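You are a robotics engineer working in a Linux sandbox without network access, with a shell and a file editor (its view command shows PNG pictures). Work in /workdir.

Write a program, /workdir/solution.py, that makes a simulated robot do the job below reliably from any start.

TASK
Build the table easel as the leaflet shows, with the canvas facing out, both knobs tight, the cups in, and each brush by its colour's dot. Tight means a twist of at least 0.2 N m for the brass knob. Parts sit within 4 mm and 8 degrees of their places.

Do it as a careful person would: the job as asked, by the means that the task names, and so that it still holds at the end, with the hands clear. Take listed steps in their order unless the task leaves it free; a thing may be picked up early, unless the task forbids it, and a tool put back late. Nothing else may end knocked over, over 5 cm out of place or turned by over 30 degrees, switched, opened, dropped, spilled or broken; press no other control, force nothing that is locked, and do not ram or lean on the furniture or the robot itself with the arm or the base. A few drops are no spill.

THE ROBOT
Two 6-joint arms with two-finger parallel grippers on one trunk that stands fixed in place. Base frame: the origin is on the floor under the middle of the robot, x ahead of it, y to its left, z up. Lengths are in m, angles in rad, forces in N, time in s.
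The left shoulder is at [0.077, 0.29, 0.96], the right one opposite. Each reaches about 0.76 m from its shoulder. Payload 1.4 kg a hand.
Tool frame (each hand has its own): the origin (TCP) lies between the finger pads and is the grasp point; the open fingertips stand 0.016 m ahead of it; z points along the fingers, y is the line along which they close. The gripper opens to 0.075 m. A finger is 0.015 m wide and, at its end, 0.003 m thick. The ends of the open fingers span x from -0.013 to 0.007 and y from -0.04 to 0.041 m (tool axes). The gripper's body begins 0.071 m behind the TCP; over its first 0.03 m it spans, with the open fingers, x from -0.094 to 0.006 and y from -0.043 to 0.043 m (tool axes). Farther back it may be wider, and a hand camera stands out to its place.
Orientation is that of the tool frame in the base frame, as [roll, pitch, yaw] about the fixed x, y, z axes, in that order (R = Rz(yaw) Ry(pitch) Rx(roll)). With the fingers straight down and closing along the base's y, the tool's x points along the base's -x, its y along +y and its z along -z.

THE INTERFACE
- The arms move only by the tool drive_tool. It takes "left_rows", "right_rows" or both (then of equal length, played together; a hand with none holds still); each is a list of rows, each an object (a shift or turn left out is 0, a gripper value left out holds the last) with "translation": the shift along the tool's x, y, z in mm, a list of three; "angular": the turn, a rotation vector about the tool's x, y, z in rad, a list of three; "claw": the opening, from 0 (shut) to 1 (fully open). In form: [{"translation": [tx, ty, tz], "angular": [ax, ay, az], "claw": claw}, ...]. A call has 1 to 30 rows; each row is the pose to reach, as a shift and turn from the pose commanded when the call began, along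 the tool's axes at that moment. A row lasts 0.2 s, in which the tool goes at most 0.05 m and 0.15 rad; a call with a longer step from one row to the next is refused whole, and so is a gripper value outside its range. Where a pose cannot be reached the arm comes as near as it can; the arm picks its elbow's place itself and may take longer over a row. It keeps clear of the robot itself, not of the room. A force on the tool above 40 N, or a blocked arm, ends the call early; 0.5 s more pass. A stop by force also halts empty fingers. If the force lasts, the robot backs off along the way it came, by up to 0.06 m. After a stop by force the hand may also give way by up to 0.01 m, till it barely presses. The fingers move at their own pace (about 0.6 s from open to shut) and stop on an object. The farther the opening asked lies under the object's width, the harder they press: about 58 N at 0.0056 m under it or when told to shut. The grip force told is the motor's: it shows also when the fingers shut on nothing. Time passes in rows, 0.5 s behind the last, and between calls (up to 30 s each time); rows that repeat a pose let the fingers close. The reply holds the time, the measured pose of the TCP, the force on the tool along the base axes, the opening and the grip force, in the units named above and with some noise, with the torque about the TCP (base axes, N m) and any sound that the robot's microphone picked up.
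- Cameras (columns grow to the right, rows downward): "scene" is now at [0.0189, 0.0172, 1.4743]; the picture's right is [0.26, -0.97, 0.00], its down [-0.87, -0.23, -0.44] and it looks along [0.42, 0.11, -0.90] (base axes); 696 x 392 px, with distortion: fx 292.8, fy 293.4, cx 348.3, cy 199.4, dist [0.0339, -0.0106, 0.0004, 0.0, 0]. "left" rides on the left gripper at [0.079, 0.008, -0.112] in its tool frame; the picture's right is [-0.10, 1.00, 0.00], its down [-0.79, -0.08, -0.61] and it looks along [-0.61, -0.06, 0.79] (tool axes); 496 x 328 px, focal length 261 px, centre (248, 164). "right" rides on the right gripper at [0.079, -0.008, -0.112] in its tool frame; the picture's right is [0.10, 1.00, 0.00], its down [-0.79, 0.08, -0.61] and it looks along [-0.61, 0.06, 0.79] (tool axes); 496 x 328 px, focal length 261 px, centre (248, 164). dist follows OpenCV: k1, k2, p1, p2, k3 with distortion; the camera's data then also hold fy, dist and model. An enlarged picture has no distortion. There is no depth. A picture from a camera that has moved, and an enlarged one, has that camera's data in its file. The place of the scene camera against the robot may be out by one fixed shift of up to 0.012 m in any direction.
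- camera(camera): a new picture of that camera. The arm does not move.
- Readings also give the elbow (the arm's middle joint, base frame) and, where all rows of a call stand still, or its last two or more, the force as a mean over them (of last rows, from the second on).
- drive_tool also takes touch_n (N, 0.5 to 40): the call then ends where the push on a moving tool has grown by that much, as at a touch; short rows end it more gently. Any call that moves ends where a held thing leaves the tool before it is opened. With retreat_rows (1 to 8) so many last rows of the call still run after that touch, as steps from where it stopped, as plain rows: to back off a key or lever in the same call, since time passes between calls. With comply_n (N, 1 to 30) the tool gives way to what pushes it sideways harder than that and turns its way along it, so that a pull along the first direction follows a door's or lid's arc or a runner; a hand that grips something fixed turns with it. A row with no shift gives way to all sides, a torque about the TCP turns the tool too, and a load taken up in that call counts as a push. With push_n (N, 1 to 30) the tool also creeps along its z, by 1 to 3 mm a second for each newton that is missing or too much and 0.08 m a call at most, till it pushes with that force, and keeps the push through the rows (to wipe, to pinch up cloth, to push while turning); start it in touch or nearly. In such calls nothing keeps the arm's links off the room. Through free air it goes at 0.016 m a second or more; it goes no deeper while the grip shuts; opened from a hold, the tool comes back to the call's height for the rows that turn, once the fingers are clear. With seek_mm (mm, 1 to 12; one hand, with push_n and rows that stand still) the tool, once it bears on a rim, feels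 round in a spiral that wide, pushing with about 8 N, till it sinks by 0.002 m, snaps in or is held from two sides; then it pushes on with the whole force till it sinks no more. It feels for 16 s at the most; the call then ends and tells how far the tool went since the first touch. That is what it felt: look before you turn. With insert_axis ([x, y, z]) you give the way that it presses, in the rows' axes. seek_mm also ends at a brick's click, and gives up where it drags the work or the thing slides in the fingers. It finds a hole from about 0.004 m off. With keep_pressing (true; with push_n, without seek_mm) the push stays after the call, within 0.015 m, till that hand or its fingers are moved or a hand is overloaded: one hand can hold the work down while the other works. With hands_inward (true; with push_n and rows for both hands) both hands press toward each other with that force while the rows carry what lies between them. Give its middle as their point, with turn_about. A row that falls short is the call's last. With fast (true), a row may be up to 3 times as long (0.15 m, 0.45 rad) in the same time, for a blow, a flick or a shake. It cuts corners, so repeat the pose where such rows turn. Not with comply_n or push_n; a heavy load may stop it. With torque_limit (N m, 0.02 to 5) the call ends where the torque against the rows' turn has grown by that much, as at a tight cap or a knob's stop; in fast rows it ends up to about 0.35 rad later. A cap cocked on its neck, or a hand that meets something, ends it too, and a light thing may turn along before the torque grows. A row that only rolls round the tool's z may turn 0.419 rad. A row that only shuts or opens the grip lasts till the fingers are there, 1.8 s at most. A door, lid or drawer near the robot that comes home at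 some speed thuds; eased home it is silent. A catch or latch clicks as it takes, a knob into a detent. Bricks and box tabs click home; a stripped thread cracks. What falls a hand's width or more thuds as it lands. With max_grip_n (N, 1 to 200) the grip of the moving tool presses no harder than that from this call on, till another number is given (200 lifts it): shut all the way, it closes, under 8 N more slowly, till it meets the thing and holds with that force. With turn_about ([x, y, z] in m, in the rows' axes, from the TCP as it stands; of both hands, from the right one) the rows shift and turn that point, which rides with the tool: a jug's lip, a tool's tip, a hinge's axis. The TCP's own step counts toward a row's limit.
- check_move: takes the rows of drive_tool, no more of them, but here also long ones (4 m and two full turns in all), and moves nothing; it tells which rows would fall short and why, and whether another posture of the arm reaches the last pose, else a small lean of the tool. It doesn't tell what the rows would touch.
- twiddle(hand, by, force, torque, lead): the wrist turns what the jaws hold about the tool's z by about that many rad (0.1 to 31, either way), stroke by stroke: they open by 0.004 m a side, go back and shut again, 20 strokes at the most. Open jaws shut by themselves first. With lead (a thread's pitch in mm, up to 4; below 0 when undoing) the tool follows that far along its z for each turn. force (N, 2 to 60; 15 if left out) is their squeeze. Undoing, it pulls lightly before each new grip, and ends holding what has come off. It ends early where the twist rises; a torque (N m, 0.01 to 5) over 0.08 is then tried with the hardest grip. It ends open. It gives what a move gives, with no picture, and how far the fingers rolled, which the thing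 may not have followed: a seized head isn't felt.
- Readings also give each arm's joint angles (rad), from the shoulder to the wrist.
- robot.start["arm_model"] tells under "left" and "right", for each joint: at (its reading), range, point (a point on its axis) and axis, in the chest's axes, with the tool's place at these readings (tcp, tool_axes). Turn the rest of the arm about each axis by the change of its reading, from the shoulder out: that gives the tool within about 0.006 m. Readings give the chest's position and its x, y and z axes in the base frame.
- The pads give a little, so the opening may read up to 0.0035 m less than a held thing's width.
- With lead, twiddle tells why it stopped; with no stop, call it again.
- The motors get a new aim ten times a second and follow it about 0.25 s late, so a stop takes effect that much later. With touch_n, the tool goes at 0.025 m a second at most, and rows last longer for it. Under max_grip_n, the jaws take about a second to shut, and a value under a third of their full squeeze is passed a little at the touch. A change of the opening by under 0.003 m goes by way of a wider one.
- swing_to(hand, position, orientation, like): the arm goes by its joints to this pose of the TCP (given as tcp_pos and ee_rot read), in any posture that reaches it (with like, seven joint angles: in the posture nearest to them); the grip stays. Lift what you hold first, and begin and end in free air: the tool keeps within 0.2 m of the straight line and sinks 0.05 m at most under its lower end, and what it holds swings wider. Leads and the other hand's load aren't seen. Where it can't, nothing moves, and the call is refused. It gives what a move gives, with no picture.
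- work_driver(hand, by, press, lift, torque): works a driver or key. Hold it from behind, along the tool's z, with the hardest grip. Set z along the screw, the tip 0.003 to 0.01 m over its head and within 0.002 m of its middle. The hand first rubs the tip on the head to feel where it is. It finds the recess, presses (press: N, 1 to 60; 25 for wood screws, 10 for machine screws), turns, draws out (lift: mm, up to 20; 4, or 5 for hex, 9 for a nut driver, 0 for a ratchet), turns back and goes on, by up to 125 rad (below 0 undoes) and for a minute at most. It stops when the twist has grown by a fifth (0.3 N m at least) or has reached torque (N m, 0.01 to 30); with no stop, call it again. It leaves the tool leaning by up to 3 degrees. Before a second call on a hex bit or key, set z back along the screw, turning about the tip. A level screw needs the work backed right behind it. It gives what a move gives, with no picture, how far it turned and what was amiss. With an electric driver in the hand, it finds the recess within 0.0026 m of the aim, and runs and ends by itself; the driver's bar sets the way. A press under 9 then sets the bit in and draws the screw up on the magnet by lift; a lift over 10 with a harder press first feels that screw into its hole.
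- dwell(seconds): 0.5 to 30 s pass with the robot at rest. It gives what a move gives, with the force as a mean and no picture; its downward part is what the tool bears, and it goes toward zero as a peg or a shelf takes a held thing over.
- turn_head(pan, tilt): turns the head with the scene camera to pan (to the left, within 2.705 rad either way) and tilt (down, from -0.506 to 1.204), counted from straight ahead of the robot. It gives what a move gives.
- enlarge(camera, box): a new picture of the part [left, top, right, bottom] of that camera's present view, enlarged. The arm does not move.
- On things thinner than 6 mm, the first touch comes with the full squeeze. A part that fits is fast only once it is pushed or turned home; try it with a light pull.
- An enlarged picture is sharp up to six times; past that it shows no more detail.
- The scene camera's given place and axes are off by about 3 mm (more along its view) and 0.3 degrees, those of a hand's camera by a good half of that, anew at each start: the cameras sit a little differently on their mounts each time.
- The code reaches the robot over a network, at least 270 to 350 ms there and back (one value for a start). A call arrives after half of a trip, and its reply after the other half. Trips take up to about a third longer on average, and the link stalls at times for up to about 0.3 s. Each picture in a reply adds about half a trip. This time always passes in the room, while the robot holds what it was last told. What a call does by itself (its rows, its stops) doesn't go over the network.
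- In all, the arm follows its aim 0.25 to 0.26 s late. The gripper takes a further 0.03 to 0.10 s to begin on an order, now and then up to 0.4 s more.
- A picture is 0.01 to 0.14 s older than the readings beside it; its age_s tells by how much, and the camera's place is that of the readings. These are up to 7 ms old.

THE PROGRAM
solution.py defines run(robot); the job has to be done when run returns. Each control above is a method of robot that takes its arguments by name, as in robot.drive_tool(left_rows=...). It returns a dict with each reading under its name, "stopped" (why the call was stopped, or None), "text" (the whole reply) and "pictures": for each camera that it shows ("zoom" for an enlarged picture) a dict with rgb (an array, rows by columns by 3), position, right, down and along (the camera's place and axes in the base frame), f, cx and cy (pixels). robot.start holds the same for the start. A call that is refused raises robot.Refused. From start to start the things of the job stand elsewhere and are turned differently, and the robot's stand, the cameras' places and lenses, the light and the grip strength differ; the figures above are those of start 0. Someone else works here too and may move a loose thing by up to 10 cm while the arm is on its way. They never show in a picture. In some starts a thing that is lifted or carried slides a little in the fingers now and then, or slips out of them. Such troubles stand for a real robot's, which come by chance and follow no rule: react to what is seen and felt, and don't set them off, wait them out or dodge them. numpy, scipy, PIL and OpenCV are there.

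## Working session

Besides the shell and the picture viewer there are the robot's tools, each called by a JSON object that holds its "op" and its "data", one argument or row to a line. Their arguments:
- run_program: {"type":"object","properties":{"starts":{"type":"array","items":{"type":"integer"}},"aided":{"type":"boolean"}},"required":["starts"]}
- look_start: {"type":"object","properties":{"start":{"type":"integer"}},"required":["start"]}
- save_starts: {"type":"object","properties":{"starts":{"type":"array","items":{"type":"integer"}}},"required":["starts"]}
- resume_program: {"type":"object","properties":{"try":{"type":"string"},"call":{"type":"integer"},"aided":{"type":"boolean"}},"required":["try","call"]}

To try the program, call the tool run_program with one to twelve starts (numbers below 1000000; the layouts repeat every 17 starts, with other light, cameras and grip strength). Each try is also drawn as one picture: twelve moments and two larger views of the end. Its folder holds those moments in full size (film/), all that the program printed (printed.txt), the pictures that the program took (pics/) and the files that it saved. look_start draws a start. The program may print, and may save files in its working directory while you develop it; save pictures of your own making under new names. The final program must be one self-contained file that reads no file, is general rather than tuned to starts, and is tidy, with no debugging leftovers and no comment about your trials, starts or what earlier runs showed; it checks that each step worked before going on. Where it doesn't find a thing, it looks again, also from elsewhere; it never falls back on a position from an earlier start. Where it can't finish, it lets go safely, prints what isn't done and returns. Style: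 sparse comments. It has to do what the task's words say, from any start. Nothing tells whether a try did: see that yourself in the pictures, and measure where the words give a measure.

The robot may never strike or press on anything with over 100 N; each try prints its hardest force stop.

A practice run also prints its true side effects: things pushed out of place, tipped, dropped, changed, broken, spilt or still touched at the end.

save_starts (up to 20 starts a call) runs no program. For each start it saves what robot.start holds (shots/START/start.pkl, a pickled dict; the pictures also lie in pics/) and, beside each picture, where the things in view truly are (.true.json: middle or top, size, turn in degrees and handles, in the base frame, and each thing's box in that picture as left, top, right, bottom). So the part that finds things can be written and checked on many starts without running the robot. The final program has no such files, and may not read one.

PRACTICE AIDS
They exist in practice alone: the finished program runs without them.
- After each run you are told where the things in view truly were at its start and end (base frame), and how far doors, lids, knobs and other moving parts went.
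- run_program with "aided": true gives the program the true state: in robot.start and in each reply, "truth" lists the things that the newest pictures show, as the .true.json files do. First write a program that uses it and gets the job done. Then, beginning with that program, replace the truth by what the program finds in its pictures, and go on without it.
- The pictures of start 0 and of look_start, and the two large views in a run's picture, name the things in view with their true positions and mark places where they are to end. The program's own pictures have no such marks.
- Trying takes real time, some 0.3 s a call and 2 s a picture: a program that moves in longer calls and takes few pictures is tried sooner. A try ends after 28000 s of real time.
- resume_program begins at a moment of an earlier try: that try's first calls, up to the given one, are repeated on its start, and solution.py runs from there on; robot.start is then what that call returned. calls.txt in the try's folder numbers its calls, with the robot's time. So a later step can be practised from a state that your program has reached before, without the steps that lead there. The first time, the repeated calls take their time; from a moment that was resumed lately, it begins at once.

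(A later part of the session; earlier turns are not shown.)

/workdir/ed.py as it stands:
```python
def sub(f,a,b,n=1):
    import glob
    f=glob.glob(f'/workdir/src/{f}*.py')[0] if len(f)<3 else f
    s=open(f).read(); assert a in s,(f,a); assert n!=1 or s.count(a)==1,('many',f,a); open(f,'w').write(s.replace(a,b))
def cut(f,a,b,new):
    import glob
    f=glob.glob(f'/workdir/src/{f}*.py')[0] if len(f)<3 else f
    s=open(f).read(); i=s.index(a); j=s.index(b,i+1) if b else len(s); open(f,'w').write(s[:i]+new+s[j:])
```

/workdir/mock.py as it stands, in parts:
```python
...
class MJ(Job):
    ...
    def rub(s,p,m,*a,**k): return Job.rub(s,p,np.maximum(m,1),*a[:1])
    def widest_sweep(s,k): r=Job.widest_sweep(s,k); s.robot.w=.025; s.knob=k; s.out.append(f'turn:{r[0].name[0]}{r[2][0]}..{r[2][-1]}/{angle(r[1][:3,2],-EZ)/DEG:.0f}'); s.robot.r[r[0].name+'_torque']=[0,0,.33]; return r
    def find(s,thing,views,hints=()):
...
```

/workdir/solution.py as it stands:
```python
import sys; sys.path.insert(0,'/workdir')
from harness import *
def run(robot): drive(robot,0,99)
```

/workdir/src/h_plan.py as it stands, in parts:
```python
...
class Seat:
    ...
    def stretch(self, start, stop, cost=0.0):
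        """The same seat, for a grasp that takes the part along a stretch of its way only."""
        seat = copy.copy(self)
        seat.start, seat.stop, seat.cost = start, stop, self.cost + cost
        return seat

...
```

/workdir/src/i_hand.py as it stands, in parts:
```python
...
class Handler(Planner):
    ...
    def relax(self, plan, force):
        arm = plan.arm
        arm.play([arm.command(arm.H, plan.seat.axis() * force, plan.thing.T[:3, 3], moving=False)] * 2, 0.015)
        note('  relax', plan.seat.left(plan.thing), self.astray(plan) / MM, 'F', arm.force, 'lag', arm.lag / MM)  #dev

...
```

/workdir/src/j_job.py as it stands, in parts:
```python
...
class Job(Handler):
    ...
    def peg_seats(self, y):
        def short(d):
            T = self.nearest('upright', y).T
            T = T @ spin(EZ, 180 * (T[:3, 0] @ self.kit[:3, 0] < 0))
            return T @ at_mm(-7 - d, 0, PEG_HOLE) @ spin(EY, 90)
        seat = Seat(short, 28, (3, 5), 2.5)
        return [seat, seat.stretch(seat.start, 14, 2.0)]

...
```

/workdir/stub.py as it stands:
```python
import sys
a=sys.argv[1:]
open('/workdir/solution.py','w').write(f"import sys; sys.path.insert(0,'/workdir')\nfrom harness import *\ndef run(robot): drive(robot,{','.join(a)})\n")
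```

```bash
cd /workdir && cat > tmp/e5.py <<'EOF'
from ed import *
sub('mock.py',"    def widest_sweep","    def relax(s,p,f): return Job.relax(s,p,0.)\n    def widest_sweep")
sub('j',"seat.stretch(seat.start, 14, 2.0)","seat.stretch(seat.start, 14, 2.4)")
EOF
./py tmp/e5.py; (timeout 560 python mock.py 2 > tmp/m1.txt 2>&1 & timeout 560 python mock.py 5 6  > tmp/m2.txt 2>&1; wait); head -12 tmp/m1.txt; head -5 tmp/m2.txt
```

```text
2 [0.57 0.  ] kno:r2.9> bas:l1.7 (14s) upr:r1.5 upr:r1.4 bra:l2.4> bra:l3.7 (53s) peg:r2.4 peg:r2.2 led:l3.1 can:r3.6 cla:l2.7> cla:l2.3 (21s) rai:l1.7 kno:r1.6 turn:l-84..28/45 kno:r1.5 turn:r-28..84/45 cup:r1.2 cup:r1.2 red:r2.2 yel:r2.1 gre:r1.8 blu:r1.8 calls 788 pics 256 t 1458
#27   route 3
#34   route 0
#68 PLAN right 1.45 [-1.7 0.0 131.0] z [8.7 0.0 -5.0] jaws 36.00 seat 0.00 0
#68   route 28
#75   route 0
#96 PLAN right 1.42 [-1.7 0.0 131.0] z [8.7 0.0 -5.0] jaws 36.00 seat 0.00 0
#96   route 52
#103   route 0
#124 PLAN left 2.37 [-2.6 -8.1 18.0] z [1.7 -5.7 -8.0] jaws 49.56 seat 0.00 STAGE
#124   route 28
#127   route 1
5 [0.47 0.  ] upr:r1.3 upr:r1.3 bra:l2.7 peg:r2.4> peg:l2.5 (15s) peg:r4.2 led:l2.4 can:r1.8 cla:l1.3 rai:l1.2 kno:r1.5 turn:l-91..42/45 kno:r1.4 turn:r-42..91/45 cup:r1.1 cup:r1.5> cup:r1.5 (18s) red:r2.0 yel:r1.9 gre:r1.6 blu:r1.6 calls 740 pics 239 t 1409
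6 [0.37 0.15] upr:l1.3 upr:l1.4 bra:l1.9 peg:l2.9> peg:l5.0~ peg:l1.7 (45s) peg:l3.0> peg:l4.6~ peg:l1.9 (19s) led:l2.0 can:r1.5 cla:l1.5 rai:l0.8 kno:l1.5 turn:l-84..49/45 kno:l2.0 turn:l-91..42/45 cup:r1.1 cup:r1.1 red:r2.1 yel:r2.1 gre:r1.6 blu:r1.5 calls 748 pics 251 t 1407
#324   route 121
#656   route 121
```

```bash
cd /workdir && python stub.py 0 99 && rm -rf tmp/src_run21 && cp -r src tmp/src_run21
```

```text
(no output)
```

{"op": "run_program", "data": {
  "starts": [23,18,22,19],
  "aided": true
}}

```text
start 23: the program ran to its end; ended at 1692 s after 828 calls; force stops 0; side effects: none; picture: runs/021_start23/film.png
truly, at the start (base frame, m): easel upright middle [0.44, -0.04, 0.863], turned -90.0 degrees; ledge peg middle [0.244, -0.07, 0.756], turned -90.0 degrees; easel upright middle [0.37, -0.04, 0.863], turned -90.0 degrees; ledge peg middle [0.244, -0.13, 0.756], turned -90.0 degrees; bottom brace middle [0.34, 0.34, 0.765], turned 0.0 degrees; canvas ledge middle [0.34, 0.404, 0.771], turned 0.0 degrees; canvas clamp middle [0.34, 0.487, 0.761], turned -180.0 degrees; top rail middle [0.34, 0.54, 0.764], turned 0.0 degrees; painted canvas middle [0.45, -0.175, 0.799], turned -90.0 degrees; dipping cup middle [0.3, -0.065, 0.769], turned -90.0 degrees; dipping cup middle [0.3, -0.127, 0.769], turned -90.0 degrees; red stencil brush middle [0.375, -0.195, 0.802], turned -90.0 degrees; yellow stencil brush middle [0.375, -0.105, 0.802], turned -90.0 degrees; green stencil brush middle [0.375, -0.24, 0.802], turned -90.0 degrees; blue stencil brush middle [0.375, -0.15, 0.802], turned -90.0 degrees; brass knob middle [0.215, -0.219, 0.756], turned -99.0 degrees
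truly, at the end (base frame, m): easel upright middle [0.371, 0.08, 0.868], turned -91.0 degrees; ledge peg middle [0.368, 0.219, 0.807], turned -93.0 degrees; easel upright middle [0.371, 0.219, 0.868], turned -90.0 degrees; ledge peg middle [0.366, 0.08, 0.807], turned -88.0 degrees; bottom brace middle [0.371, 0.149, 0.783], turned -90.0 degrees; canvas ledge middle [0.364, 0.149, 0.826], turned -90.0 degrees; canvas clamp middle [0.365, 0.149, 0.929], turned -90.0 degrees; top rail middle [0.372, 0.149, 0.964], turned -90.0 degrees; painted canvas middle [0.356, 0.146, 0.876], turned -90.0 degrees; dipping cup middle [0.3, -0.065, 0.769], turned -90.0 degrees; dipping cup middle [0.3, -0.127, 0.769], turned -90.0 degrees; red stencil brush middle [0.375, -0.195, 0.802], turned -90.0 degrees; yellow stencil brush middle [0.375, -0.105, 0.802], turned -90.0 degrees; green stencil brush middle [0.375, -0.24, 0.802], turned -90.0 degrees; blue stencil brush middle [0.375, -0.15, 0.802], turned -90.0 degrees; brass knob middle [0.372, 0.08, 0.976], turned -89.0 degrees
right knob: it did not stay
right knob tight: the fingers came off it
right knob tight: the fingers came off it
right knob tight: the fingers came off it
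right knob tight: the fingers came off it
right knob tight: the fingers came off it
right knob tight: the fingers came off it
right knob tight: the fingers came off it
right knob tight: the fingers came off it

start 18: the program ran to its end; ended at 1912 s after 912 calls; force stops 0; side effects: none; picture: runs/021_start18/film.png
truly, at the start (base frame, m): easel upright middle [0.49, -0.19, 0.863], turned -90.0 degrees; ledge peg middle [0.294, -0.22, 0.756], turned -90.0 degrees; easel upright middle [0.42, -0.19, 0.863], turned -90.0 degrees; ledge peg middle [0.294, -0.28, 0.756], turned -90.0 degrees; bottom brace middle [0.39, 0.19, 0.765], turned 0.0 degrees; canvas ledge middle [0.39, 0.254, 0.771], turned 0.0 degrees; canvas clamp middle [0.39, 0.337, 0.761], turned -180.0 degrees; top rail middle [0.39, 0.39, 0.764], turned 0.0 degrees; painted canvas middle [0.5, -0.325, 0.799], turned -90.0 degrees; dipping cup middle [0.355, -0.194, 0.769], turned 82.0 degrees; dipping cup middle [0.35, -0.277, 0.769], turned -90.0 degrees; red stencil brush middle [0.425, -0.345, 0.802], turned -90.0 degrees; yellow stencil brush middle [0.425, -0.255, 0.802], turned -90.0 degrees; green stencil brush middle [0.425, -0.39, 0.802], turned -90.0 degrees; blue stencil brush middle [0.425, -0.3, 0.802], turned -90.0 degrees; brass knob middle [0.385, -0.322, 0.756], turned 100.0 degrees
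truly, at the end (base frame, m): easel upright middle [0.419, -0.07, 0.868], turned -91.0 degrees; ledge peg middle [0.417, 0.069, 0.807], turned -87.0 degrees; easel upright middle [0.42, 0.069, 0.868], turned -90.0 degrees; ledge peg middle [0.415, -0.07, 0.807], turned -87.0 degrees; bottom brace middle [0.42, -0.001, 0.783], turned -90.0 degrees; canvas ledge middle [0.413, -0.001, 0.826], turned -90.0 degrees; canvas clamp middle [0.412, 0.0, 0.929], turned -90.0 degrees; top rail middle [0.418, 0.0, 0.964], turned -90.0 degrees; painted canvas middle [0.404, -0.001, 0.876], turned -90.0 degrees; dipping cup middle [0.327, 0.03, 0.777], turned 158.0 degrees; dipping cup middle [0.327, -0.03, 0.777], turned -77.0 degrees; red stencil brush middle [0.328, 0.117, 0.81], turned -30.0 degrees; yellow stencil brush middle [0.328, 0.079, 0.81], turned 15.0 degrees; green stencil brush middle [0.327, -0.081, 0.81], turned -31.0 degrees; blue stencil brush middle [0.326, -0.119, 0.81], turned -30.0 degrees; brass knob middle [0.418, -0.069, 0.976], turned 65.0 degrees
left knob tight: the fingers came off it
right knob: it is not where it was
right cup: row 5 (row 5: the arm would meet the robot's body; short by 0.003 m and 0.017 rad)
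The clamp does not look right.
The knob does not look right.

start 22: the program ran to its end; ended at 1780 s after 883 calls; force stops 0; side effects: none; picture: runs/021_start22/film.png
truly, at the start (base frame, m): easel upright middle [0.54, -0.19, 0.863], turned -90.0 degrees; ledge peg middle [0.344, -0.22, 0.756], turned -90.0 degrees; easel upright middle [0.47, -0.19, 0.863], turned -90.0 degrees; ledge peg middle [0.344, -0.28, 0.756], turned -90.0 degrees; bottom brace middle [0.44, 0.19, 0.765], turned 0.0 degrees; canvas ledge middle [0.44, 0.254, 0.771], turned 0.0 degrees; canvas clamp middle [0.48, 0.334, 0.761], turned 1.0 degrees; top rail middle [0.44, 0.39, 0.764], turned 0.0 degrees; painted canvas middle [0.55, -0.325, 0.799], turned -90.0 degrees; dipping cup middle [0.256, -0.177, 0.755], turned 88.0 degrees; dipping cup middle [0.414, -0.224, 0.769], turned 79.0 degrees; red stencil brush middle [0.475, -0.345, 0.802], turned -90.0 degrees; yellow stencil brush middle [0.475, -0.255, 0.802], turned -90.0 degrees; green stencil brush middle [0.475, -0.39, 0.802], turned -90.0 degrees; blue stencil brush middle [0.475, -0.3, 0.802], turned -90.0 degrees; brass knob middle [0.391, -0.322, 0.756], turned -166.0 degrees
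truly, at the end (base frame, m): easel upright middle [0.468, -0.069, 0.868], turned -90.0 degrees; ledge peg middle [0.467, 0.07, 0.807], turned -87.0 degrees; easel upright middle [0.469, 0.07, 0.868], turned -90.0 degrees; ledge peg middle [0.465, -0.07, 0.807], turned -85.0 degrees; bottom brace middle [0.471, 0.0, 0.783], turned -90.0 degrees; canvas ledge middle [0.463, 0.0, 0.825], turned -90.0 degrees; canvas clamp middle [0.461, 0.001, 0.929], turned -90.0 degrees; top rail middle [0.467, 0.001, 0.964], turned -90.0 degrees; painted canvas middle [0.454, 0.002, 0.876], turned -90.0 degrees; dipping cup middle [0.333, -0.298, 0.764], turned 46.0 degrees; dipping cup middle [0.377, 0.029, 0.777], turned 95.0 degrees; red stencil brush middle [0.475, -0.345, 0.802], turned -90.0 degrees; yellow stencil brush middle [0.475, -0.255, 0.802], turned -90.0 degrees; green stencil brush middle [0.475, -0.39, 0.802], turned -90.0 degrees; blue stencil brush middle [0.475, -0.3, 0.802], turned -90.0 degrees; brass knob middle [0.467, -0.069, 0.976], turned -142.0 degrees
right peg: it is not where it was
right peg: it is not where it was
right cup: right hand would fall short: row 14, 15 (row 14: joint 6 at its end (1 is at the shoulder); short by 0.035 m and 2.775 rad; another posture of the arm reaches the last pose)
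right cup: it is not where it was
right cup: right hand would fall short: row 15, 16, 17, 18, 19, 20, 21 (row 15: joint 6 at its end (1 is at the shoulder); short by 0.01 m and 2.094 rad; another posture of the arm reaches the last pose)
right cup: it is not where it was
right cup: it is not seen in the hand
right cup: it is not where it was
right cup: right hand would fall short: row 15, 16, 17, 18, 19, 20, 21, 22 (row 15: joint 6 at its end (1 is at the shoulder); short by 0.01 m and 2.112 rad; another posture of the arm reaches the last pose)

start 19: the program ran to its end; ended at 1985 s after 965 calls; force stops 0; side effects: none; picture: runs/021_start19/film.png
truly, at the start (base frame, m): easel upright middle [0.64, -0.19, 0.863], turned -90.0 degrees; ledge peg middle [0.444, -0.22, 0.756], turned -90.0 degrees; easel upright middle [0.57, -0.19, 0.863], turned -90.0 degrees; ledge peg middle [0.444, -0.28, 0.756], turned -90.0 degrees; bottom brace middle [0.54, 0.19, 0.765], turned 0.0 degrees; canvas ledge middle [0.54, 0.254, 0.771], turned 0.0 degrees; canvas clamp middle [0.54, 0.337, 0.761], turned -180.0 degrees; top rail middle [0.54, 0.39, 0.764], turned 0.0 degrees; painted canvas middle [0.65, -0.325, 0.799], turned -90.0 degrees; dipping cup middle [0.401, -0.171, 0.769], turned 61.0 degrees; dipping cup middle [0.5, -0.277, 0.769], turned -90.0 degrees; red stencil brush middle [0.575, -0.345, 0.802], turned -90.0 degrees; yellow stencil brush middle [0.575, -0.255, 0.802], turned -90.0 degrees; green stencil brush middle [0.575, -0.39, 0.802], turned -90.0 degrees; blue stencil brush middle [0.575, -0.3, 0.802], turned -90.0 degrees; brass knob middle [0.378, -0.361, 0.749], turned 124.0 degrees
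truly, at the end (base frame, m): easel upright middle [0.534, -0.073, 0.868], turned -90.0 degrees; ledge peg middle [0.531, -0.073, 0.807], turned -85.0 degrees; easel upright middle [0.535, 0.066, 0.868], turned -90.0 degrees; ledge peg middle [0.531, 0.066, 0.807], turned -85.0 degrees; bottom brace middle [0.536, -0.003, 0.783], turned -90.0 degrees; canvas ledge middle [0.528, -0.004, 0.825], turned -90.0 degrees; canvas clamp middle [0.527, -0.004, 0.928], turned -90.0 degrees; top rail middle [0.533, -0.004, 0.964], turned -90.0 degrees; painted canvas middle [0.519, -0.004, 0.876], turned -90.0 degrees; dipping cup middle [0.443, 0.026, 0.777], turned 47.0 degrees; dipping cup middle [0.443, -0.034, 0.777], turned -74.0 degrees; red stencil brush middle [0.444, 0.115, 0.81], turned -45.0 degrees; yellow stencil brush middle [0.443, 0.076, 0.81], turned 30.0 degrees; green stencil brush middle [0.443, -0.083, 0.81], turned -47.0 degrees; blue stencil brush middle [0.443, -0.121, 0.81], turned -30.0 degrees; brass knob middle [0.533, -0.073, 0.976], turned 112.0 degrees
clamp: left hand would fall short: row 15 (row 15: joint 4 at its end (1 is at the shoulder); short by 0.024 m and 5.882 rad; another posture of the arm reaches the last pose)
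clamp: left hand would fall short: row 16 (row 16: joint 4 at its end (1 is at the shoulder); short by 0.039 m and 5.55 rad; another posture of the arm reaches the last pose)
yellow brush: it is not seen in the hand
```

```bash
cd /workdir; for k in 23 18; do echo == $k; grep -E "SETBACK|stopped|SWEEP|stroke|AMISS|CRASH|STEP 1[0-4]|RESULT knob" runs/021_start$k/log.txt | cut -c1-150 | awk '/stroke/{ if ($4=="True" && $8<0.12) {n++; next}} {print}'; done
```

```text
== 23
#432 STEP 10 left knob real 1539 cpu 110
#471 RESULT knob [-0.3 -1.5 0.7 11.8 -4.6 -2.8]
#471 STEP 11 left knob tight real 1675 cpu 116
#472 SWEEP left [7.1 0.0 -7.1] -84 49
#554  stroke 16 True now -84 twist 0.49 T [-0.2 0.7 5.4] w 24.80 59.60 height -0.00
#559 stopped stopped in row 11 (left hand): the torque grew by the amount asked; the commanded pose is now the measured one
#560  stroke 17 True now -7 twist 0.27 T [0.3 -0.5 -0.7] w 24.80 59.20 height -0.00
#564 STEP 12 right knob real 2225 cpu 121
#599 SETBACK right knob it did not stay
#611 STEP 13 right knob tight real 2384 cpu 129
#612 SWEEP left [7.1 0.0 -7.1] -91 42
#693  stroke 16 True now -91 twist 0.43 T [0.5 -0.1 4.8] w 24.80 58.70 height 0.32
#698 stopped stopped in row 15 (left hand): the held thing left the tool; the commanded pose is now the measured one
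#703 SETBACK right knob tight the fingers came off it
#704 SWEEP left [7.1 0.0 -7.1] -91 42
#713  stroke 0 True now -91 twist 0.47 T [0.4 1.4 5.2] w 24.80 58.90 height -0.06
#718 stopped stopped in row 17 (left hand): the held thing left the tool; the commanded pose is now the measured one
#723 SETBACK right knob tight the fingers came off it
#724 SWEEP left [7.1 0.0 -7.1] -91 42
#733 stopped stopped in row 19 (left hand): the held thing left the tool; the commanded pose is now the measured one
#738 SETBACK right knob tight the fingers came off it
#739 SWEEP left [7.1 0.0 -7.1] -91 42
#747 stopped stopped in row 17 (left hand): the held thing left the tool; the commanded pose is now the measured one
#753 SETBACK right knob tight the fingers came off it
#754 SWEEP left [7.1 0.0 -7.1] -91 42
#764 stopped stopped in row 16 (left hand): the held thing left the tool; the commanded pose is now the measured one
#770 SETBACK right knob tight the fingers came off it
#771 SWEEP left [7.1 0.0 -7.1] -91 42
#779 stopped stopped in row 16 (left hand): the held thing left the tool; the commanded pose is now the measured one
#784 SETBACK right knob tight the fingers came off it
#785 SWEEP left [7.1 0.0 -7.1] -91 42
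#795 stopped stopped in row 16 (left hand): the held thing left the tool; the commanded pose is now the measured one
#800 SETBACK right knob tight the fingers came off it
#801 SWEEP left [7.1 0.0 -7.1] -91 42
#811  stroke 0 True now -91 twist 0.55 T [0.5 -0.7 6.0] w 24.80 58.70 height -0.65
#817 stopped stopped in row 16 (left hand): the held thing left the tool; the commanded pose is now the measured one
#823 SETBACK right knob tight the fingers came off it
== 18
#423 STEP 10 left knob real 1497 cpu 110
#458 RESULT knob [-0.1 0.2 0.1 3.4 -18.0 -1.5]
#458 STEP 11 left knob tight real 1609 cpu 115
#459 SWEEP left [7.1 0.0 -7.1] -91 42
#542  stroke 16 True now -91 twist 0.80 T [-0.1 -1.5 8.5] w 24.30 60.10 height -0.00
#547 stopped stopped in row 16 (left hand): the held thing left the tool; the commanded pose is now the measured one
#553 SETBACK left knob tight the fingers came off it
#554 SWEEP left [7.1 0.0 -7.1] -91 42
#563  stroke 0 True now -91 twist 0.51 T [2.5 -1.5 5.6] w 24.00 60.40 height -1.02
#568  stroke 1 True now -91 twist 0.58 T [1.0 -0.9 6.3] w 24.80 59.20 height -2.25
#572 STEP 12 right knob real 2292 cpu 122
#581 SETBACK right knob it is not where it was
#623 RESULT knob [2.2 1.0 1.4 5.5 -3.2 10.4]
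#623 STEP 13 right knob tight real 2453 cpu 135
#624 SWEEP right [7.1 0.0 -7.1] -35 98
#708 stopped stopped in row 20 (right hand): the torque grew by the amount asked; the commanded pose is now the measured one
#709  stroke 15 True now -28 twist 0.27 T [0.6 0.1 -0.2] w 24.30 59.40 height 0.08
#716 stopped stopped in row 14 (right hand): the torque grew by the amount asked; the commanded pose is now the measured one
#717  stroke 16 True now 21 twist 0.27 T [1.1 0.1 0.3] w 24.00 60.00 height -0.00
#721 STEP 14 left cup real 3042 cpu 139
#772 stopped row 5 (row 5: the arm would meet the robot's body; short by 0.003 m and 0.017 rad)
#776 SETBACK right cup row 5 (row 5: the arm would meet the robot's body; short by 0.003 m and 0.017 rad)
#910 AMISS clamp
#910 AMISS knob
```

```bash
cd /workdir && for k in 22 19; do echo == $k; grep -E "SETBACK|stopped|SWEEP|stroke|AMISS|CRASH|STEP 1[0-4]|STEP 20|RESULT knob" runs/021_start$k/log.txt | cut -c1-130 | awk '/stroke/{ if ($4=="True" && $8<0.12) {n++; next}} {print}'; done; ls runs/021_start19
```

```text
== 22
#251 SETBACK right peg it is not where it was
#285 SETBACK right peg it is not where it was
#431 STEP 10 left knob real 1448 cpu 76
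#470 RESULT knob [0.1 -0.1 0.1 -0.8 0.2 6.0]
#470 STEP 11 left knob tight real 1567 cpu 82
#471 SWEEP left [7.1 0.0 -7.1] -91 42
#559  stroke 16 True now -91 twist 0.43 T [0.4 0.2 4.8] w 24.80 53.70 height -0.00
#564  stroke 17 True now -91 twist 0.43 T [1.7 0.4 4.8] w 24.80 54.30 height -0.00
#568 STEP 12 right knob real 2126 cpu 86
#608 RESULT knob [0.2 0.7 -0.0 -14.5 3.0 2.2]
#608 STEP 13 right knob tight real 2262 cpu 93
#609 SWEEP right [7.1 0.0 -7.1] -42 91
#693 stopped stopped in row 9 (right hand): the torque grew by the amount asked; the commanded pose is now the measured one
#694  stroke 16 True now 49 twist 0.27 T [0.6 0.0 -0.3] w 24.50 53.70 height -0.00
#699 stopped stopped in row 13 (right hand): the torque grew by the amount asked; the commanded pose is now the measured one
#700  stroke 17 True now 21 twist 0.27 T [0.6 0.4 0.8] w 24.40 54.10 height -0.00
#704 STEP 14 left cup real 2848 cpu 97
#798 SETBACK right cup right hand would fall short: row 14, 15 (row 14: joint 6 at its end (1 is at the shoulder); short by 0.035 
#810 SETBACK right cup it is not where it was
#822 SETBACK right cup right hand would fall short: row 15, 16, 17, 18, 19, 20, 21 (row 15: joint 6 at its end (1 is at the should
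#830 SETBACK right cup it is not where it was
#858 SETBACK right cup it is not seen in the hand
#868 SETBACK right cup it is not where it was
#881 SETBACK right cup right hand would fall short: row 15, 16, 17, 18, 19, 20, 21, 22 (row 15: joint 6 at its end (1 is at the sh
== 19
#65 RESULT knob [-1.2 0.4 -0.8 3.0 -7.5 -1.5]
#417 SETBACK clamp left hand would fall short: row 15 (row 15: joint 4 at its end (1 is at the shoulder); short by 0.024 m and 5.8
#436 SETBACK clamp left hand would fall short: row 16 (row 16: joint 4 at its end (1 is at the shoulder); short by 0.039 m and 5.5
#497 STEP 10 left knob real 1755 cpu 143
#537 RESULT knob [-0.6 -0.8 0.5 17.6 -0.4 0.9]
#537 STEP 11 left knob tight real 1872 cpu 149
#538 SWEEP left [7.7 0.0 -6.4] -84 35
#637 stopped stopped in row 13 (left hand): the torque grew by the amount asked; the commanded pose is now the measured one
#638  stroke 18 True now -35 twist 0.27 T [0.6 0.1 0.1] w 24.20 54.60 height -0.19
#643 stopped stopped in row 9 (left hand): the torque grew by the amount asked; the commanded pose is now the measured one
#644  stroke 19 True now -7 twist 0.27 T [0.6 -0.6 -0.1] w 24.60 55.20 height -0.25
#648 STEP 12 right knob real 2521 cpu 154
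#677 RESULT knob [-0.4 -0.4 -0.2 -6.6 6.5 4.9]
#677 STEP 13 right knob tight real 2607 cpu 159
#678 SWEEP right [7.1 0.0 -7.1] -28 84
#771 stopped stopped in row 14 (right hand): the torque grew by the amount asked; the commanded pose is now the measured one
#772  stroke 19 True now 0 twist 0.27 T [0.5 0.3 0.0] w 24.20 54.90 height -0.15
#777 stopped stopped in row 11 (right hand): the torque grew by the amount asked; the commanded pose is now the measured one
#778  stroke 20 True now 28 twist 0.27 T [0.1 1.2 0.4] w 24.60 54.90 height -0.47
#782 STEP 14 left cup real 3163 cpu 162
#896 SETBACK yellow brush it is not seen in the hand
#957 STEP 20 last look real 3984 cpu 188
calls.pkl
calls.txt
ck0.pkl
ck1.pkl
ck10.pkl
ck11.pkl
ck12.pkl
ck13.pkl
ck14.pkl
ck15.pkl
ck16.pkl
ck17.pkl
ck18.pkl
ck19.pkl
ck2.pkl
ck20.pkl
ck3.pkl
ck4.pkl
ck5.pkl
ck6.pkl
ck7.pkl
ck8.pkl
ck9.pkl
film
film.png
log.txt
ov
pics
printed.txt
solution.py
```

```bash
cd /workdir && L(){ awk -v a=$2 -v b=$3 '{n=substr($1,2)+0; if(n>=a&&n<=b) print}' runs/$1/log.txt | cut -c1-${4:-150}; }; declare -f L > tmp/L.sh; L 021_start22 236 296 | grep -v " reach"; echo; L 021_start18 572 590; echo; L 021_start23 590 611
```

```text
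#237   orient right 740 0.88 4.63 [0.1 -0.3 0.0 -0.4 -1.7 2.8]
#237   orient scene 1068 0.88 8.03 [-0.1 -0.0 0.0 -0.0 -0.0 0.0]
#237   follow peg r32:0.88/-0.8 s42:0.84/-0.2 col 0.97 x2 0.16 [0.0 0.1 0.0 0.0 -1.5 -0.9]
#237      true [-37.0 -69.0 59.0] err [0.5 0.0 0.0] tilt 90.0/90
#237   hover 33.70 [-0.0 1.4 0.8 5.8 -2.3 3.1]
#238   rub 23.00 1.00 left 22.19 [0.0 -1.1 0.2 -7.7 2.3 -3.8] F [-0.9 -0.9 -1.1] lag [-2.1 -3.9 -2.3 -30.0 -7.6 -3.4]
#239   rub 18.19 2.00 left 11.89 [0.0 -0.9 1.3 -11.4 -20.0 -15.6] F [-1.5 -0.4 -4.1] lag [-8.0 0.4 -6.7 -24.5 -1.2 0.3]
#240   relax 11.59 [0.0 -1.1 1.2 -14.6 -16.9 -18.9] F [0.3 -0.4 -0.9] lag [-4.4 -1.4 -1.5 -19.6 -4.6 1.8]
#242   orient right 640 0.83 2.28 [-0.0 0.1 -0.3 1.4 1.2 -0.4]
#242   orient scene 981 0.80 3.28 [-0.1 0.1 0.0 -0.1 -0.1 -0.1]
#242 doubt upright 85 0.07
#242   follow peg r23:0.88/-1.1 s21:0.79/-0.5 col 0.92 x2 0.38 [-0.1 0.1 -0.1 -0.0 6.5 7.2]
#242   follow upright r11:0.75/0.1 s131:0.75/0.2 col 0.86 x2 1.23 [2.1 -0.3 -0.0 12.5 -12.8 -0.9]
#242      true [-16.0 -71.0 60.0] err [1.2 -0.1 -0.9] tilt 89.6/91
#242   in? True 13.35 [-0.0 0.1 1.2 -23.8 3.2 -9.3]
#246   orient right 604 0.83 1.32 [0.0 -0.1 -0.1 -0.6 -0.8 0.6]
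#246   orient scene 859 0.86 1.70 [-0.0 -0.0 0.0 0.0 -0.1 0.0]
#246   follow peg r32:0.78/-0.3 s57:0.73/-0.1 col 0.99 x2 2.68 [-0.7 0.7 -2.4 -0.1 -17.4 6.7]
#246 follow FAILED upright r68:0.94/-0.2 s93:0.21/-0.5 col 0.95 x2 7.51 [0.0 0.0 0.0 0.0 0.0 0.0]
#246      true [-16.0 -70.0 57.0] err [0.5 -0.4 -0.2] tilt 88.6/92
#246 RESULT peg [-14.0 0.7 -1.3 -23.8 -14.5 -2.8]
#247   orient scene 555 0.94 0.68 [0.3 0.2 0.0 0.0 -0.0 -0.4]
#247   follow base s301:0.94/-0.6 col 0.98 x2 0.10 [0.1 -0.0 0.0 0.0 0.0 -0.2]
#247   orient scene 1599 0.89 3.74 [0.0 -0.1 0.0 -0.0 0.0 0.2]
#247 follow FAILED upright s82:0.51/-0.2 col 0.94 x2 11.95 [0.0 0.0 0.0 0.0 0.0 0.0]
#247 PLAN right 1.19 [-9.2 0.0 -21.2] z [7.1 5.1 -4.9] jaws 30.00 seat 0.00 0
#247   route 18
#250   orient right 684 0.84 17.81 [-0.8 -0.3 0.7 -4.4 -2.2 -0.2]
#250 follow FAILED peg r27:0.50/0.9 col 0.75 x2 0.67 [0.0 0.0 0.0 0.0 0.0 0.0]
#250   follow upright r57:0.93/-0.0 col 0.92 x2 11.26 [1.8 0.2 -0.5 -6.3 -37.7 -19.4]
#250      true [-16.0 -70.0 57.0] err [0.5 -0.5 -0.2] tilt 88.5/92
#251 SETBACK right peg it is not where it was
#252   orient scene 467 0.93 0.14 [-0.0 0.2 0.0 0.0 -0.0 -0.1]
#252   follow base s202:0.96/-0.5 col 0.97 x2 0.53 [-0.0 0.3 0.0 0.0 0.0 -0.1]
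#252   orient scene 1357 0.89 1.92 [-0.0 -0.0 0.0 0.0 -0.0 0.1]
#252 follow FAILED upright s27:0.49/-0.7 col 0.75 x2 2.53 [0.0 0.0 0.0 0.0 0.0 0.0]
#252   route 50
#256   orient scene 1289 0.89 1.60 [0.0 0.0 0.0 -0.0 0.0 -0.1]
#257   orient scene 1291 0.91 1.10 [0.0 0.0 0.0 0.0 0.0 -0.0]
#258   orient scene 2170 0.90 1.76 [0.0 -0.0 0.0 -0.1 0.1 -0.1]
#259   follow peg s57:0.77/-0.2 col 0.98 x2 5.07 [1.8 -0.0 1.0 -0.5 2.6 10.8]
#259 PLAN left 1.42 [-7.5 0.0 -22.6] z [8.5 -0.1 -5.3] jaws 30.00 seat 0.00 0
#259   route 15
#262   orient left 795 0.89 5.12 [-1.1 -0.1 -0.3 -0.3 -1.0 0.4]
#262   follow peg l23:0.86/0.2 col 0.75 x2 0.34 [0.0 0.0 -0.5 -0.2 -2.1 3.8]
#262   follow upright l62:0.96/-0.1 col 0.92 x2 2.87 [0.4 -0.0 -0.0 -2.1 -5.1 -18.1]
#262      true [-16.0 -70.0 57.0] err [0.2 -0.5 0.3] tilt 87.3/92
#266 gripped 12.70 14.00 53.40 [0.6 -0.8 -0.0]
#267   rub 10.68 3.00 left 9.81 [-0.0 0.5 0.6 2.0 6.5 25.1] F [-4.0 4.3 -0.5] lag [12.5 -10.1 -9.3 -42.2 24.7 0.5]
#268   rub -3.00 3.00 left 5.87 [0.0 0.9 0.3 25.8 24.1 1.7] F [-8.4 4.0 -0.4] lag [26.3 3.5 -22.0 -68.6 27.4 2.0]
#269   rub -3.00 3.00 left 2.73 [0.0 0.6 0.3 28.1 26.4 -9.8] F [-7.5 2.4 -1.7] lag [22.5 0.2 -24.6 -47.9 26.8 0.1]
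#270   rub -3.00 3.00 left 1.09 [-0.0 0.5 0.8 26.6 32.1 -14.3] F [-2.3 -5.8 -2.7] lag [19.0 -1.5 -15.5 -58.0 30.0 -4.4]
#271   rub -3.00 3.00 left -1.43 [-0.0 0.5 0.3 17.1 37.5 -14.9] F [-4.9 2.0 -1.4] lag [13.2 -5.5 -11.4 -54.3 36.1 -6.4]
#272   rub -3.00 3.00 left -2.10 [0.0 0.5 0.1 13.4 29.9 -11.3] F [-4.8 1.8 -0.7] lag [16.0 -9.1 -13.2 -43.0 25.1 -3.6]
#273   rub -3.00 5.00 left -2.29 [0.1 1.1 -0.6 8.9 27.7 -7.5] F [-11.0 5.9 0.9] lag [23.0 -12.0 -19.3 -70.0 43.7 -6.0]
#274   relax -2.54 [0.0 2.1 0.3 11.4 28.4 -8.6] F [-2.9 1.5 -0.2] lag [4.3 0.4 -3.0 -11.4 8.2 3.3]
#276   orient left 640 0.89 12.51 [-3.0 -0.8 -0.1 0.7 -0.6 -6.4]
#276   orient scene 321 0.95 6.71 [-0.0 0.0 0.0 0.0 0.3 -0.1]
#276   follow upright l6:0.99/0.1 s40:0.89/0.4 col 0.70 x2 17.69 [-3.0 -0.0 0.3 -2.6 43.3 13.9]
#276      true [-2.0 -70.0 58.0] err [-0.2 -0.5 -1.1] tilt 88.6/91
#276   in? True 0.01 [0.0 0.1 -1.2 14.0 -15.9 -29.6]
#280   orient left 666 0.87 18.32 [2.1 0.6 -0.2 -0.3 -2.4 6.1]
#280   orient scene 364 0.94 1.93 [-0.0 0.1 -0.0 -0.1 0.1 -0.0]
#280 follow FAILED peg l16:0.63/0.3 s0:0.00/0.0 col 0.75 x2 1.14 [0.0 0.0 0.0 0.0 0.0 0.0]
#280   follow upright l68:1.00/0.1 s45:0.84/0.5 col 0.94 x2 12.09 [0.1 0.0 -0.1 -1.3 0.7 7.1]
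#280      true [-2.0 -70.0 58.0] err [-0.2 -0.5 -1.1] tilt 88.6/92
#280   follow peg l24:0.62/-0.0 s0:0.00/0.0 col 0.75 x2 1.81 [-0.3 -3.0 0.9 3.1 3.1 -118.1]
#280 RESULT peg [-0.5 -2.9 -0.2 17.4 -13.7 -155.0]
#281   orient scene 381 0.96 0.24 [0.2 -0.0 0.0 0.0 -0.0 0.2]
#281   follow base s23:0.93/-0.4 col 0.75 x2 0.09 [0.1 0.0 -0.0 0.0 0.0 0.3]
#281   orient scene 838 0.89 1.74 [0.1 0.1 0.0 0.0 0.0 -0.1]
#281   follow upright s41:0.78/-0.2 col 0.88 x2 1.25 [-0.6 -0.1 0.1 0.2 7.7 -1.4]
#281 PLAN left 1.62 [-7.5 0.0 -22.6] z [8.2 -0.1 -5.7] jaws 30.00 seat 0.00 0
#284   orient left 750 0.87 1.85 [0.2 -0.1 0.3 -0.8 -0.4 0.0]
#284   follow upright l70:0.69/0.0 col 0.94 x2 0.04 [0.0 0.0 -0.0 0.2 -0.1 -0.3]
#284      true [-2.0 -70.0 58.0] err [-0.5 -4.0 -0.2] tilt 88.8/92
#285 SETBACK right peg it is not where it was
#286   orient scene 417 0.97 0.03 [0.1 -0.0 0.0 -0.0 -0.0 0.1]
#286   follow base s40:0.97/-0.3 col 0.75 x2 0.18 [0.0 -0.0 -0.0 0.0 0.0 0.7]
#286   orient scene 902 0.89 3.29 [0.0 0.0 0.0 0.0 0.0 -0.1]
#286   follow upright s44:0.83/-0.3 col 0.92 x2 0.39 [-0.2 -0.1 0.1 -0.7 2.8 -0.9]
#286   route 55
#290   orient scene 1284 0.90 2.07 [-0.0 -0.0 0.0 -0.0 0.0 0.0]
#291   orient scene 1289 0.91 1.16 [-0.0 -0.0 0.1 0.1 0.0 0.0]
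#292   orient scene 2170 0.90 1.39 [-0.0 -0.0 0.0 -0.0 0.0 -0.0]
#293   follow peg s42:0.75/0.1 col 0.95 x2 0.97 [-0.1 0.9 -0.2 0.0 0.6 -6.3]
#293 STEP 6 ledge real 979 cpu 60
#294   orient scene 750 0.93 0.14 [0.0 0.1 0.0 0.0 -0.0 0.1]
#294   follow base s303:0.94/-0.5 col 0.98 x2 0.04 [0.1 0.0 0.0 0.0 0.0 0.1]
#294   orient scene 2063 0.89 1.03 [-0.0 -0.0 0.0 0.0 -0.0 0.0]
#294   follow upright s61:0.85/0.2 col 0.94 x2 0.18 [-0.0 0.0 0.0 -0.6 0.6 0.5]
#294 PLAN left 2.56 [-8.3 -8.1 16.8] z [1.7 -5.7 -8.0] jaws 61.10 seat 0.00 0
#294   route 1

#572 STEP 12 right knob real 2292 cpu 122
#573   orient scene 887 0.80 0.05 [0.0 -0.1 0.0 0.0 0.0 0.2]
#573   follow base s269:0.94/-0.4 col 0.97 x2 0.17 [0.1 0.1 0.0 0.0 0.0 -0.4]
#573   orient scene 1776 0.79 4.29 [0.0 -0.2 0.0 0.2 0.0 0.0]
#573   follow canvas s17:0.75/0.6 col 0.97 x2 0.60 [-0.3 0.3 0.1 -1.8 0.5 2.0]
#573 follow FAILED clamp s96:0.36/-2.9 col 0.98 x2 8.87 [0.0 0.0 0.0 0.0 0.0 0.0]
#573 PLAN right 2.26 [-8.3 0.0 17.8] z [6.8 2.1 -7.1] jaws 41.80 seat 0.00 0
#577   route 50
#580   orient right 617 0.83 6.60 [-0.3 0.7 -0.2 2.1 -0.9 -1.7]
#580      true [-35.0 -322.0 7.0] err [0.3 0.1 -0.5] tilt 5.2/0
#581 SETBACK right knob it is not where it was
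#582   orient scene 727 0.79 0.61 [0.2 -0.2 0.0 0.0 0.0 0.7]
#582   follow base s269:0.94/-0.3 col 0.97 x2 0.14 [0.1 -0.0 0.0 0.0 0.0 -0.0]
#582   orient scene 1420 0.78 1.81 [0.0 -0.1 0.0 0.1 0.0 0.0]
#582   follow canvas s17:0.70/0.2 col 0.97 x2 0.05 [0.0 -0.1 -0.0 -0.5 -0.9 -0.3]
#582 follow FAILED clamp s96:0.43/-3.2 col 0.98 x2 11.16 [0.0 0.0 0.0 0.0 0.0 0.0]
#583   route 29
#587   orient scene 1282 0.83 4.55 [0.0 0.2 -0.0 -0.0 0.1 -0.6]
#588   orient scene 970 0.72 0.93 [0.0 -0.0 -0.0 -0.0 -0.0 0.1]
#589   orient scene 1832 0.79 1.01 [0.0 -0.0 0.0 0.1 0.0 -0.0]
#590   follow knob s80:0.75/-0.3 col 0.97 x2 0.04 [-0.2 0.3 0.5 5.6 -3.9 0.9]
#590 PLAN right 2.41 [-9.1 0.0 17.2] z [7.3 2.2 -6.4] jaws 41.80 seat 0.00 0

#590   rub -3.00 4.00 left 0.90 [-0.7 1.1 -0.0 3.1 -5.7 4.4] F [-2.2 2.8 5.2] lag [0.5 28.4 19.1 28.9 -6.3 -4.0]
#591   rub -3.00 1.00 left 1.09 [0.6 0.6 -0.0 1.2 -5.0 2.9] F [-2.5 2.6 1.5] lag [-1.9 10.4 10.9 -2.4 -2.5 -1.8]
#592   relax 1.31 [1.1 0.8 -0.0 1.4 -4.5 3.3] F [3.1 -1.3 3.7] lag [-1.7 0.7 3.7 1.6 0.2 0.5]
#595   orient left 518 0.87 4.20 [-0.1 -0.8 -0.6 1.4 -1.0 5.4]
#595   orient scene 481 0.75 43.31 [-0.3 -0.0 -0.1 -0.2 0.0 0.2]
#595   orient right 680 0.69 39.53 [-0.6 0.2 0.0 -0.2 0.2 0.6]
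#595   follow knob l48:0.89/-0.3 s0:0.00/0.0 r39:0.80/0.3 col 0.85 x2 2.50 [-0.5 0.7 0.4 1.3 -1.2 1.1]
#595      true [-1.0 -70.0 233.0] err [-1.2 0.5 0.4] tilt 0.7/0
#595   in? True 0.96 [0.2 1.5 0.0 -8.1 -7.4 9.3]
#599   orient left 468 0.85 7.93 [0.4 0.9 0.5 1.9 -2.3 -2.9]
#599   orient scene 491 0.67 19.20 [0.1 -0.0 0.0 -0.0 -0.2 -0.2]
#599 follow FAILED knob l53:0.77/0.1 s11:0.55/0.1 col 0.24 x2 2.46 [0.0 0.0 0.0 0.0 0.0 0.0]
#599      true [-3.0 -70.0 233.0] err [0.8 0.5 0.4] tilt 0.7/1
#599 follow FAILED knob l53:0.79/-0.2 s11:0.55/0.3 col 0.24 x2 0.45 [0.0 0.0 0.0 0.0 0.0 0.0]
#599 SETBACK right knob it did not stay
#600   orient scene 795 0.80 0.34 [-0.2 0.2 -0.0 -0.0 0.0 -0.1]
#600   follow base s279:0.90/-0.4 col 0.97 x2 0.91 [-0.3 -0.2 -0.0 0.0 0.0 -0.1]
#600   orient scene 1642 0.80 5.52 [0.1 0.0 0.0 -0.0 0.1 -0.0]
#608   orient scene 1455 0.80 3.01 [0.0 0.0 0.1 0.1 0.0 -0.0]
#609   orient scene 1242 0.75 3.41 [0.0 0.0 0.0 -0.2 0.1 0.0]
#610   orient scene 1938 0.78 1.80 [0.1 0.1 0.0 -0.0 0.0 0.1]
#611   follow knob s126:0.84/1.0 col 0.84 x2 5.11 [-0.4 1.9 0.2 -0.3 -15.7 -0.1]
#611 STEP 13 right knob tight real 2384 cpu 129
```

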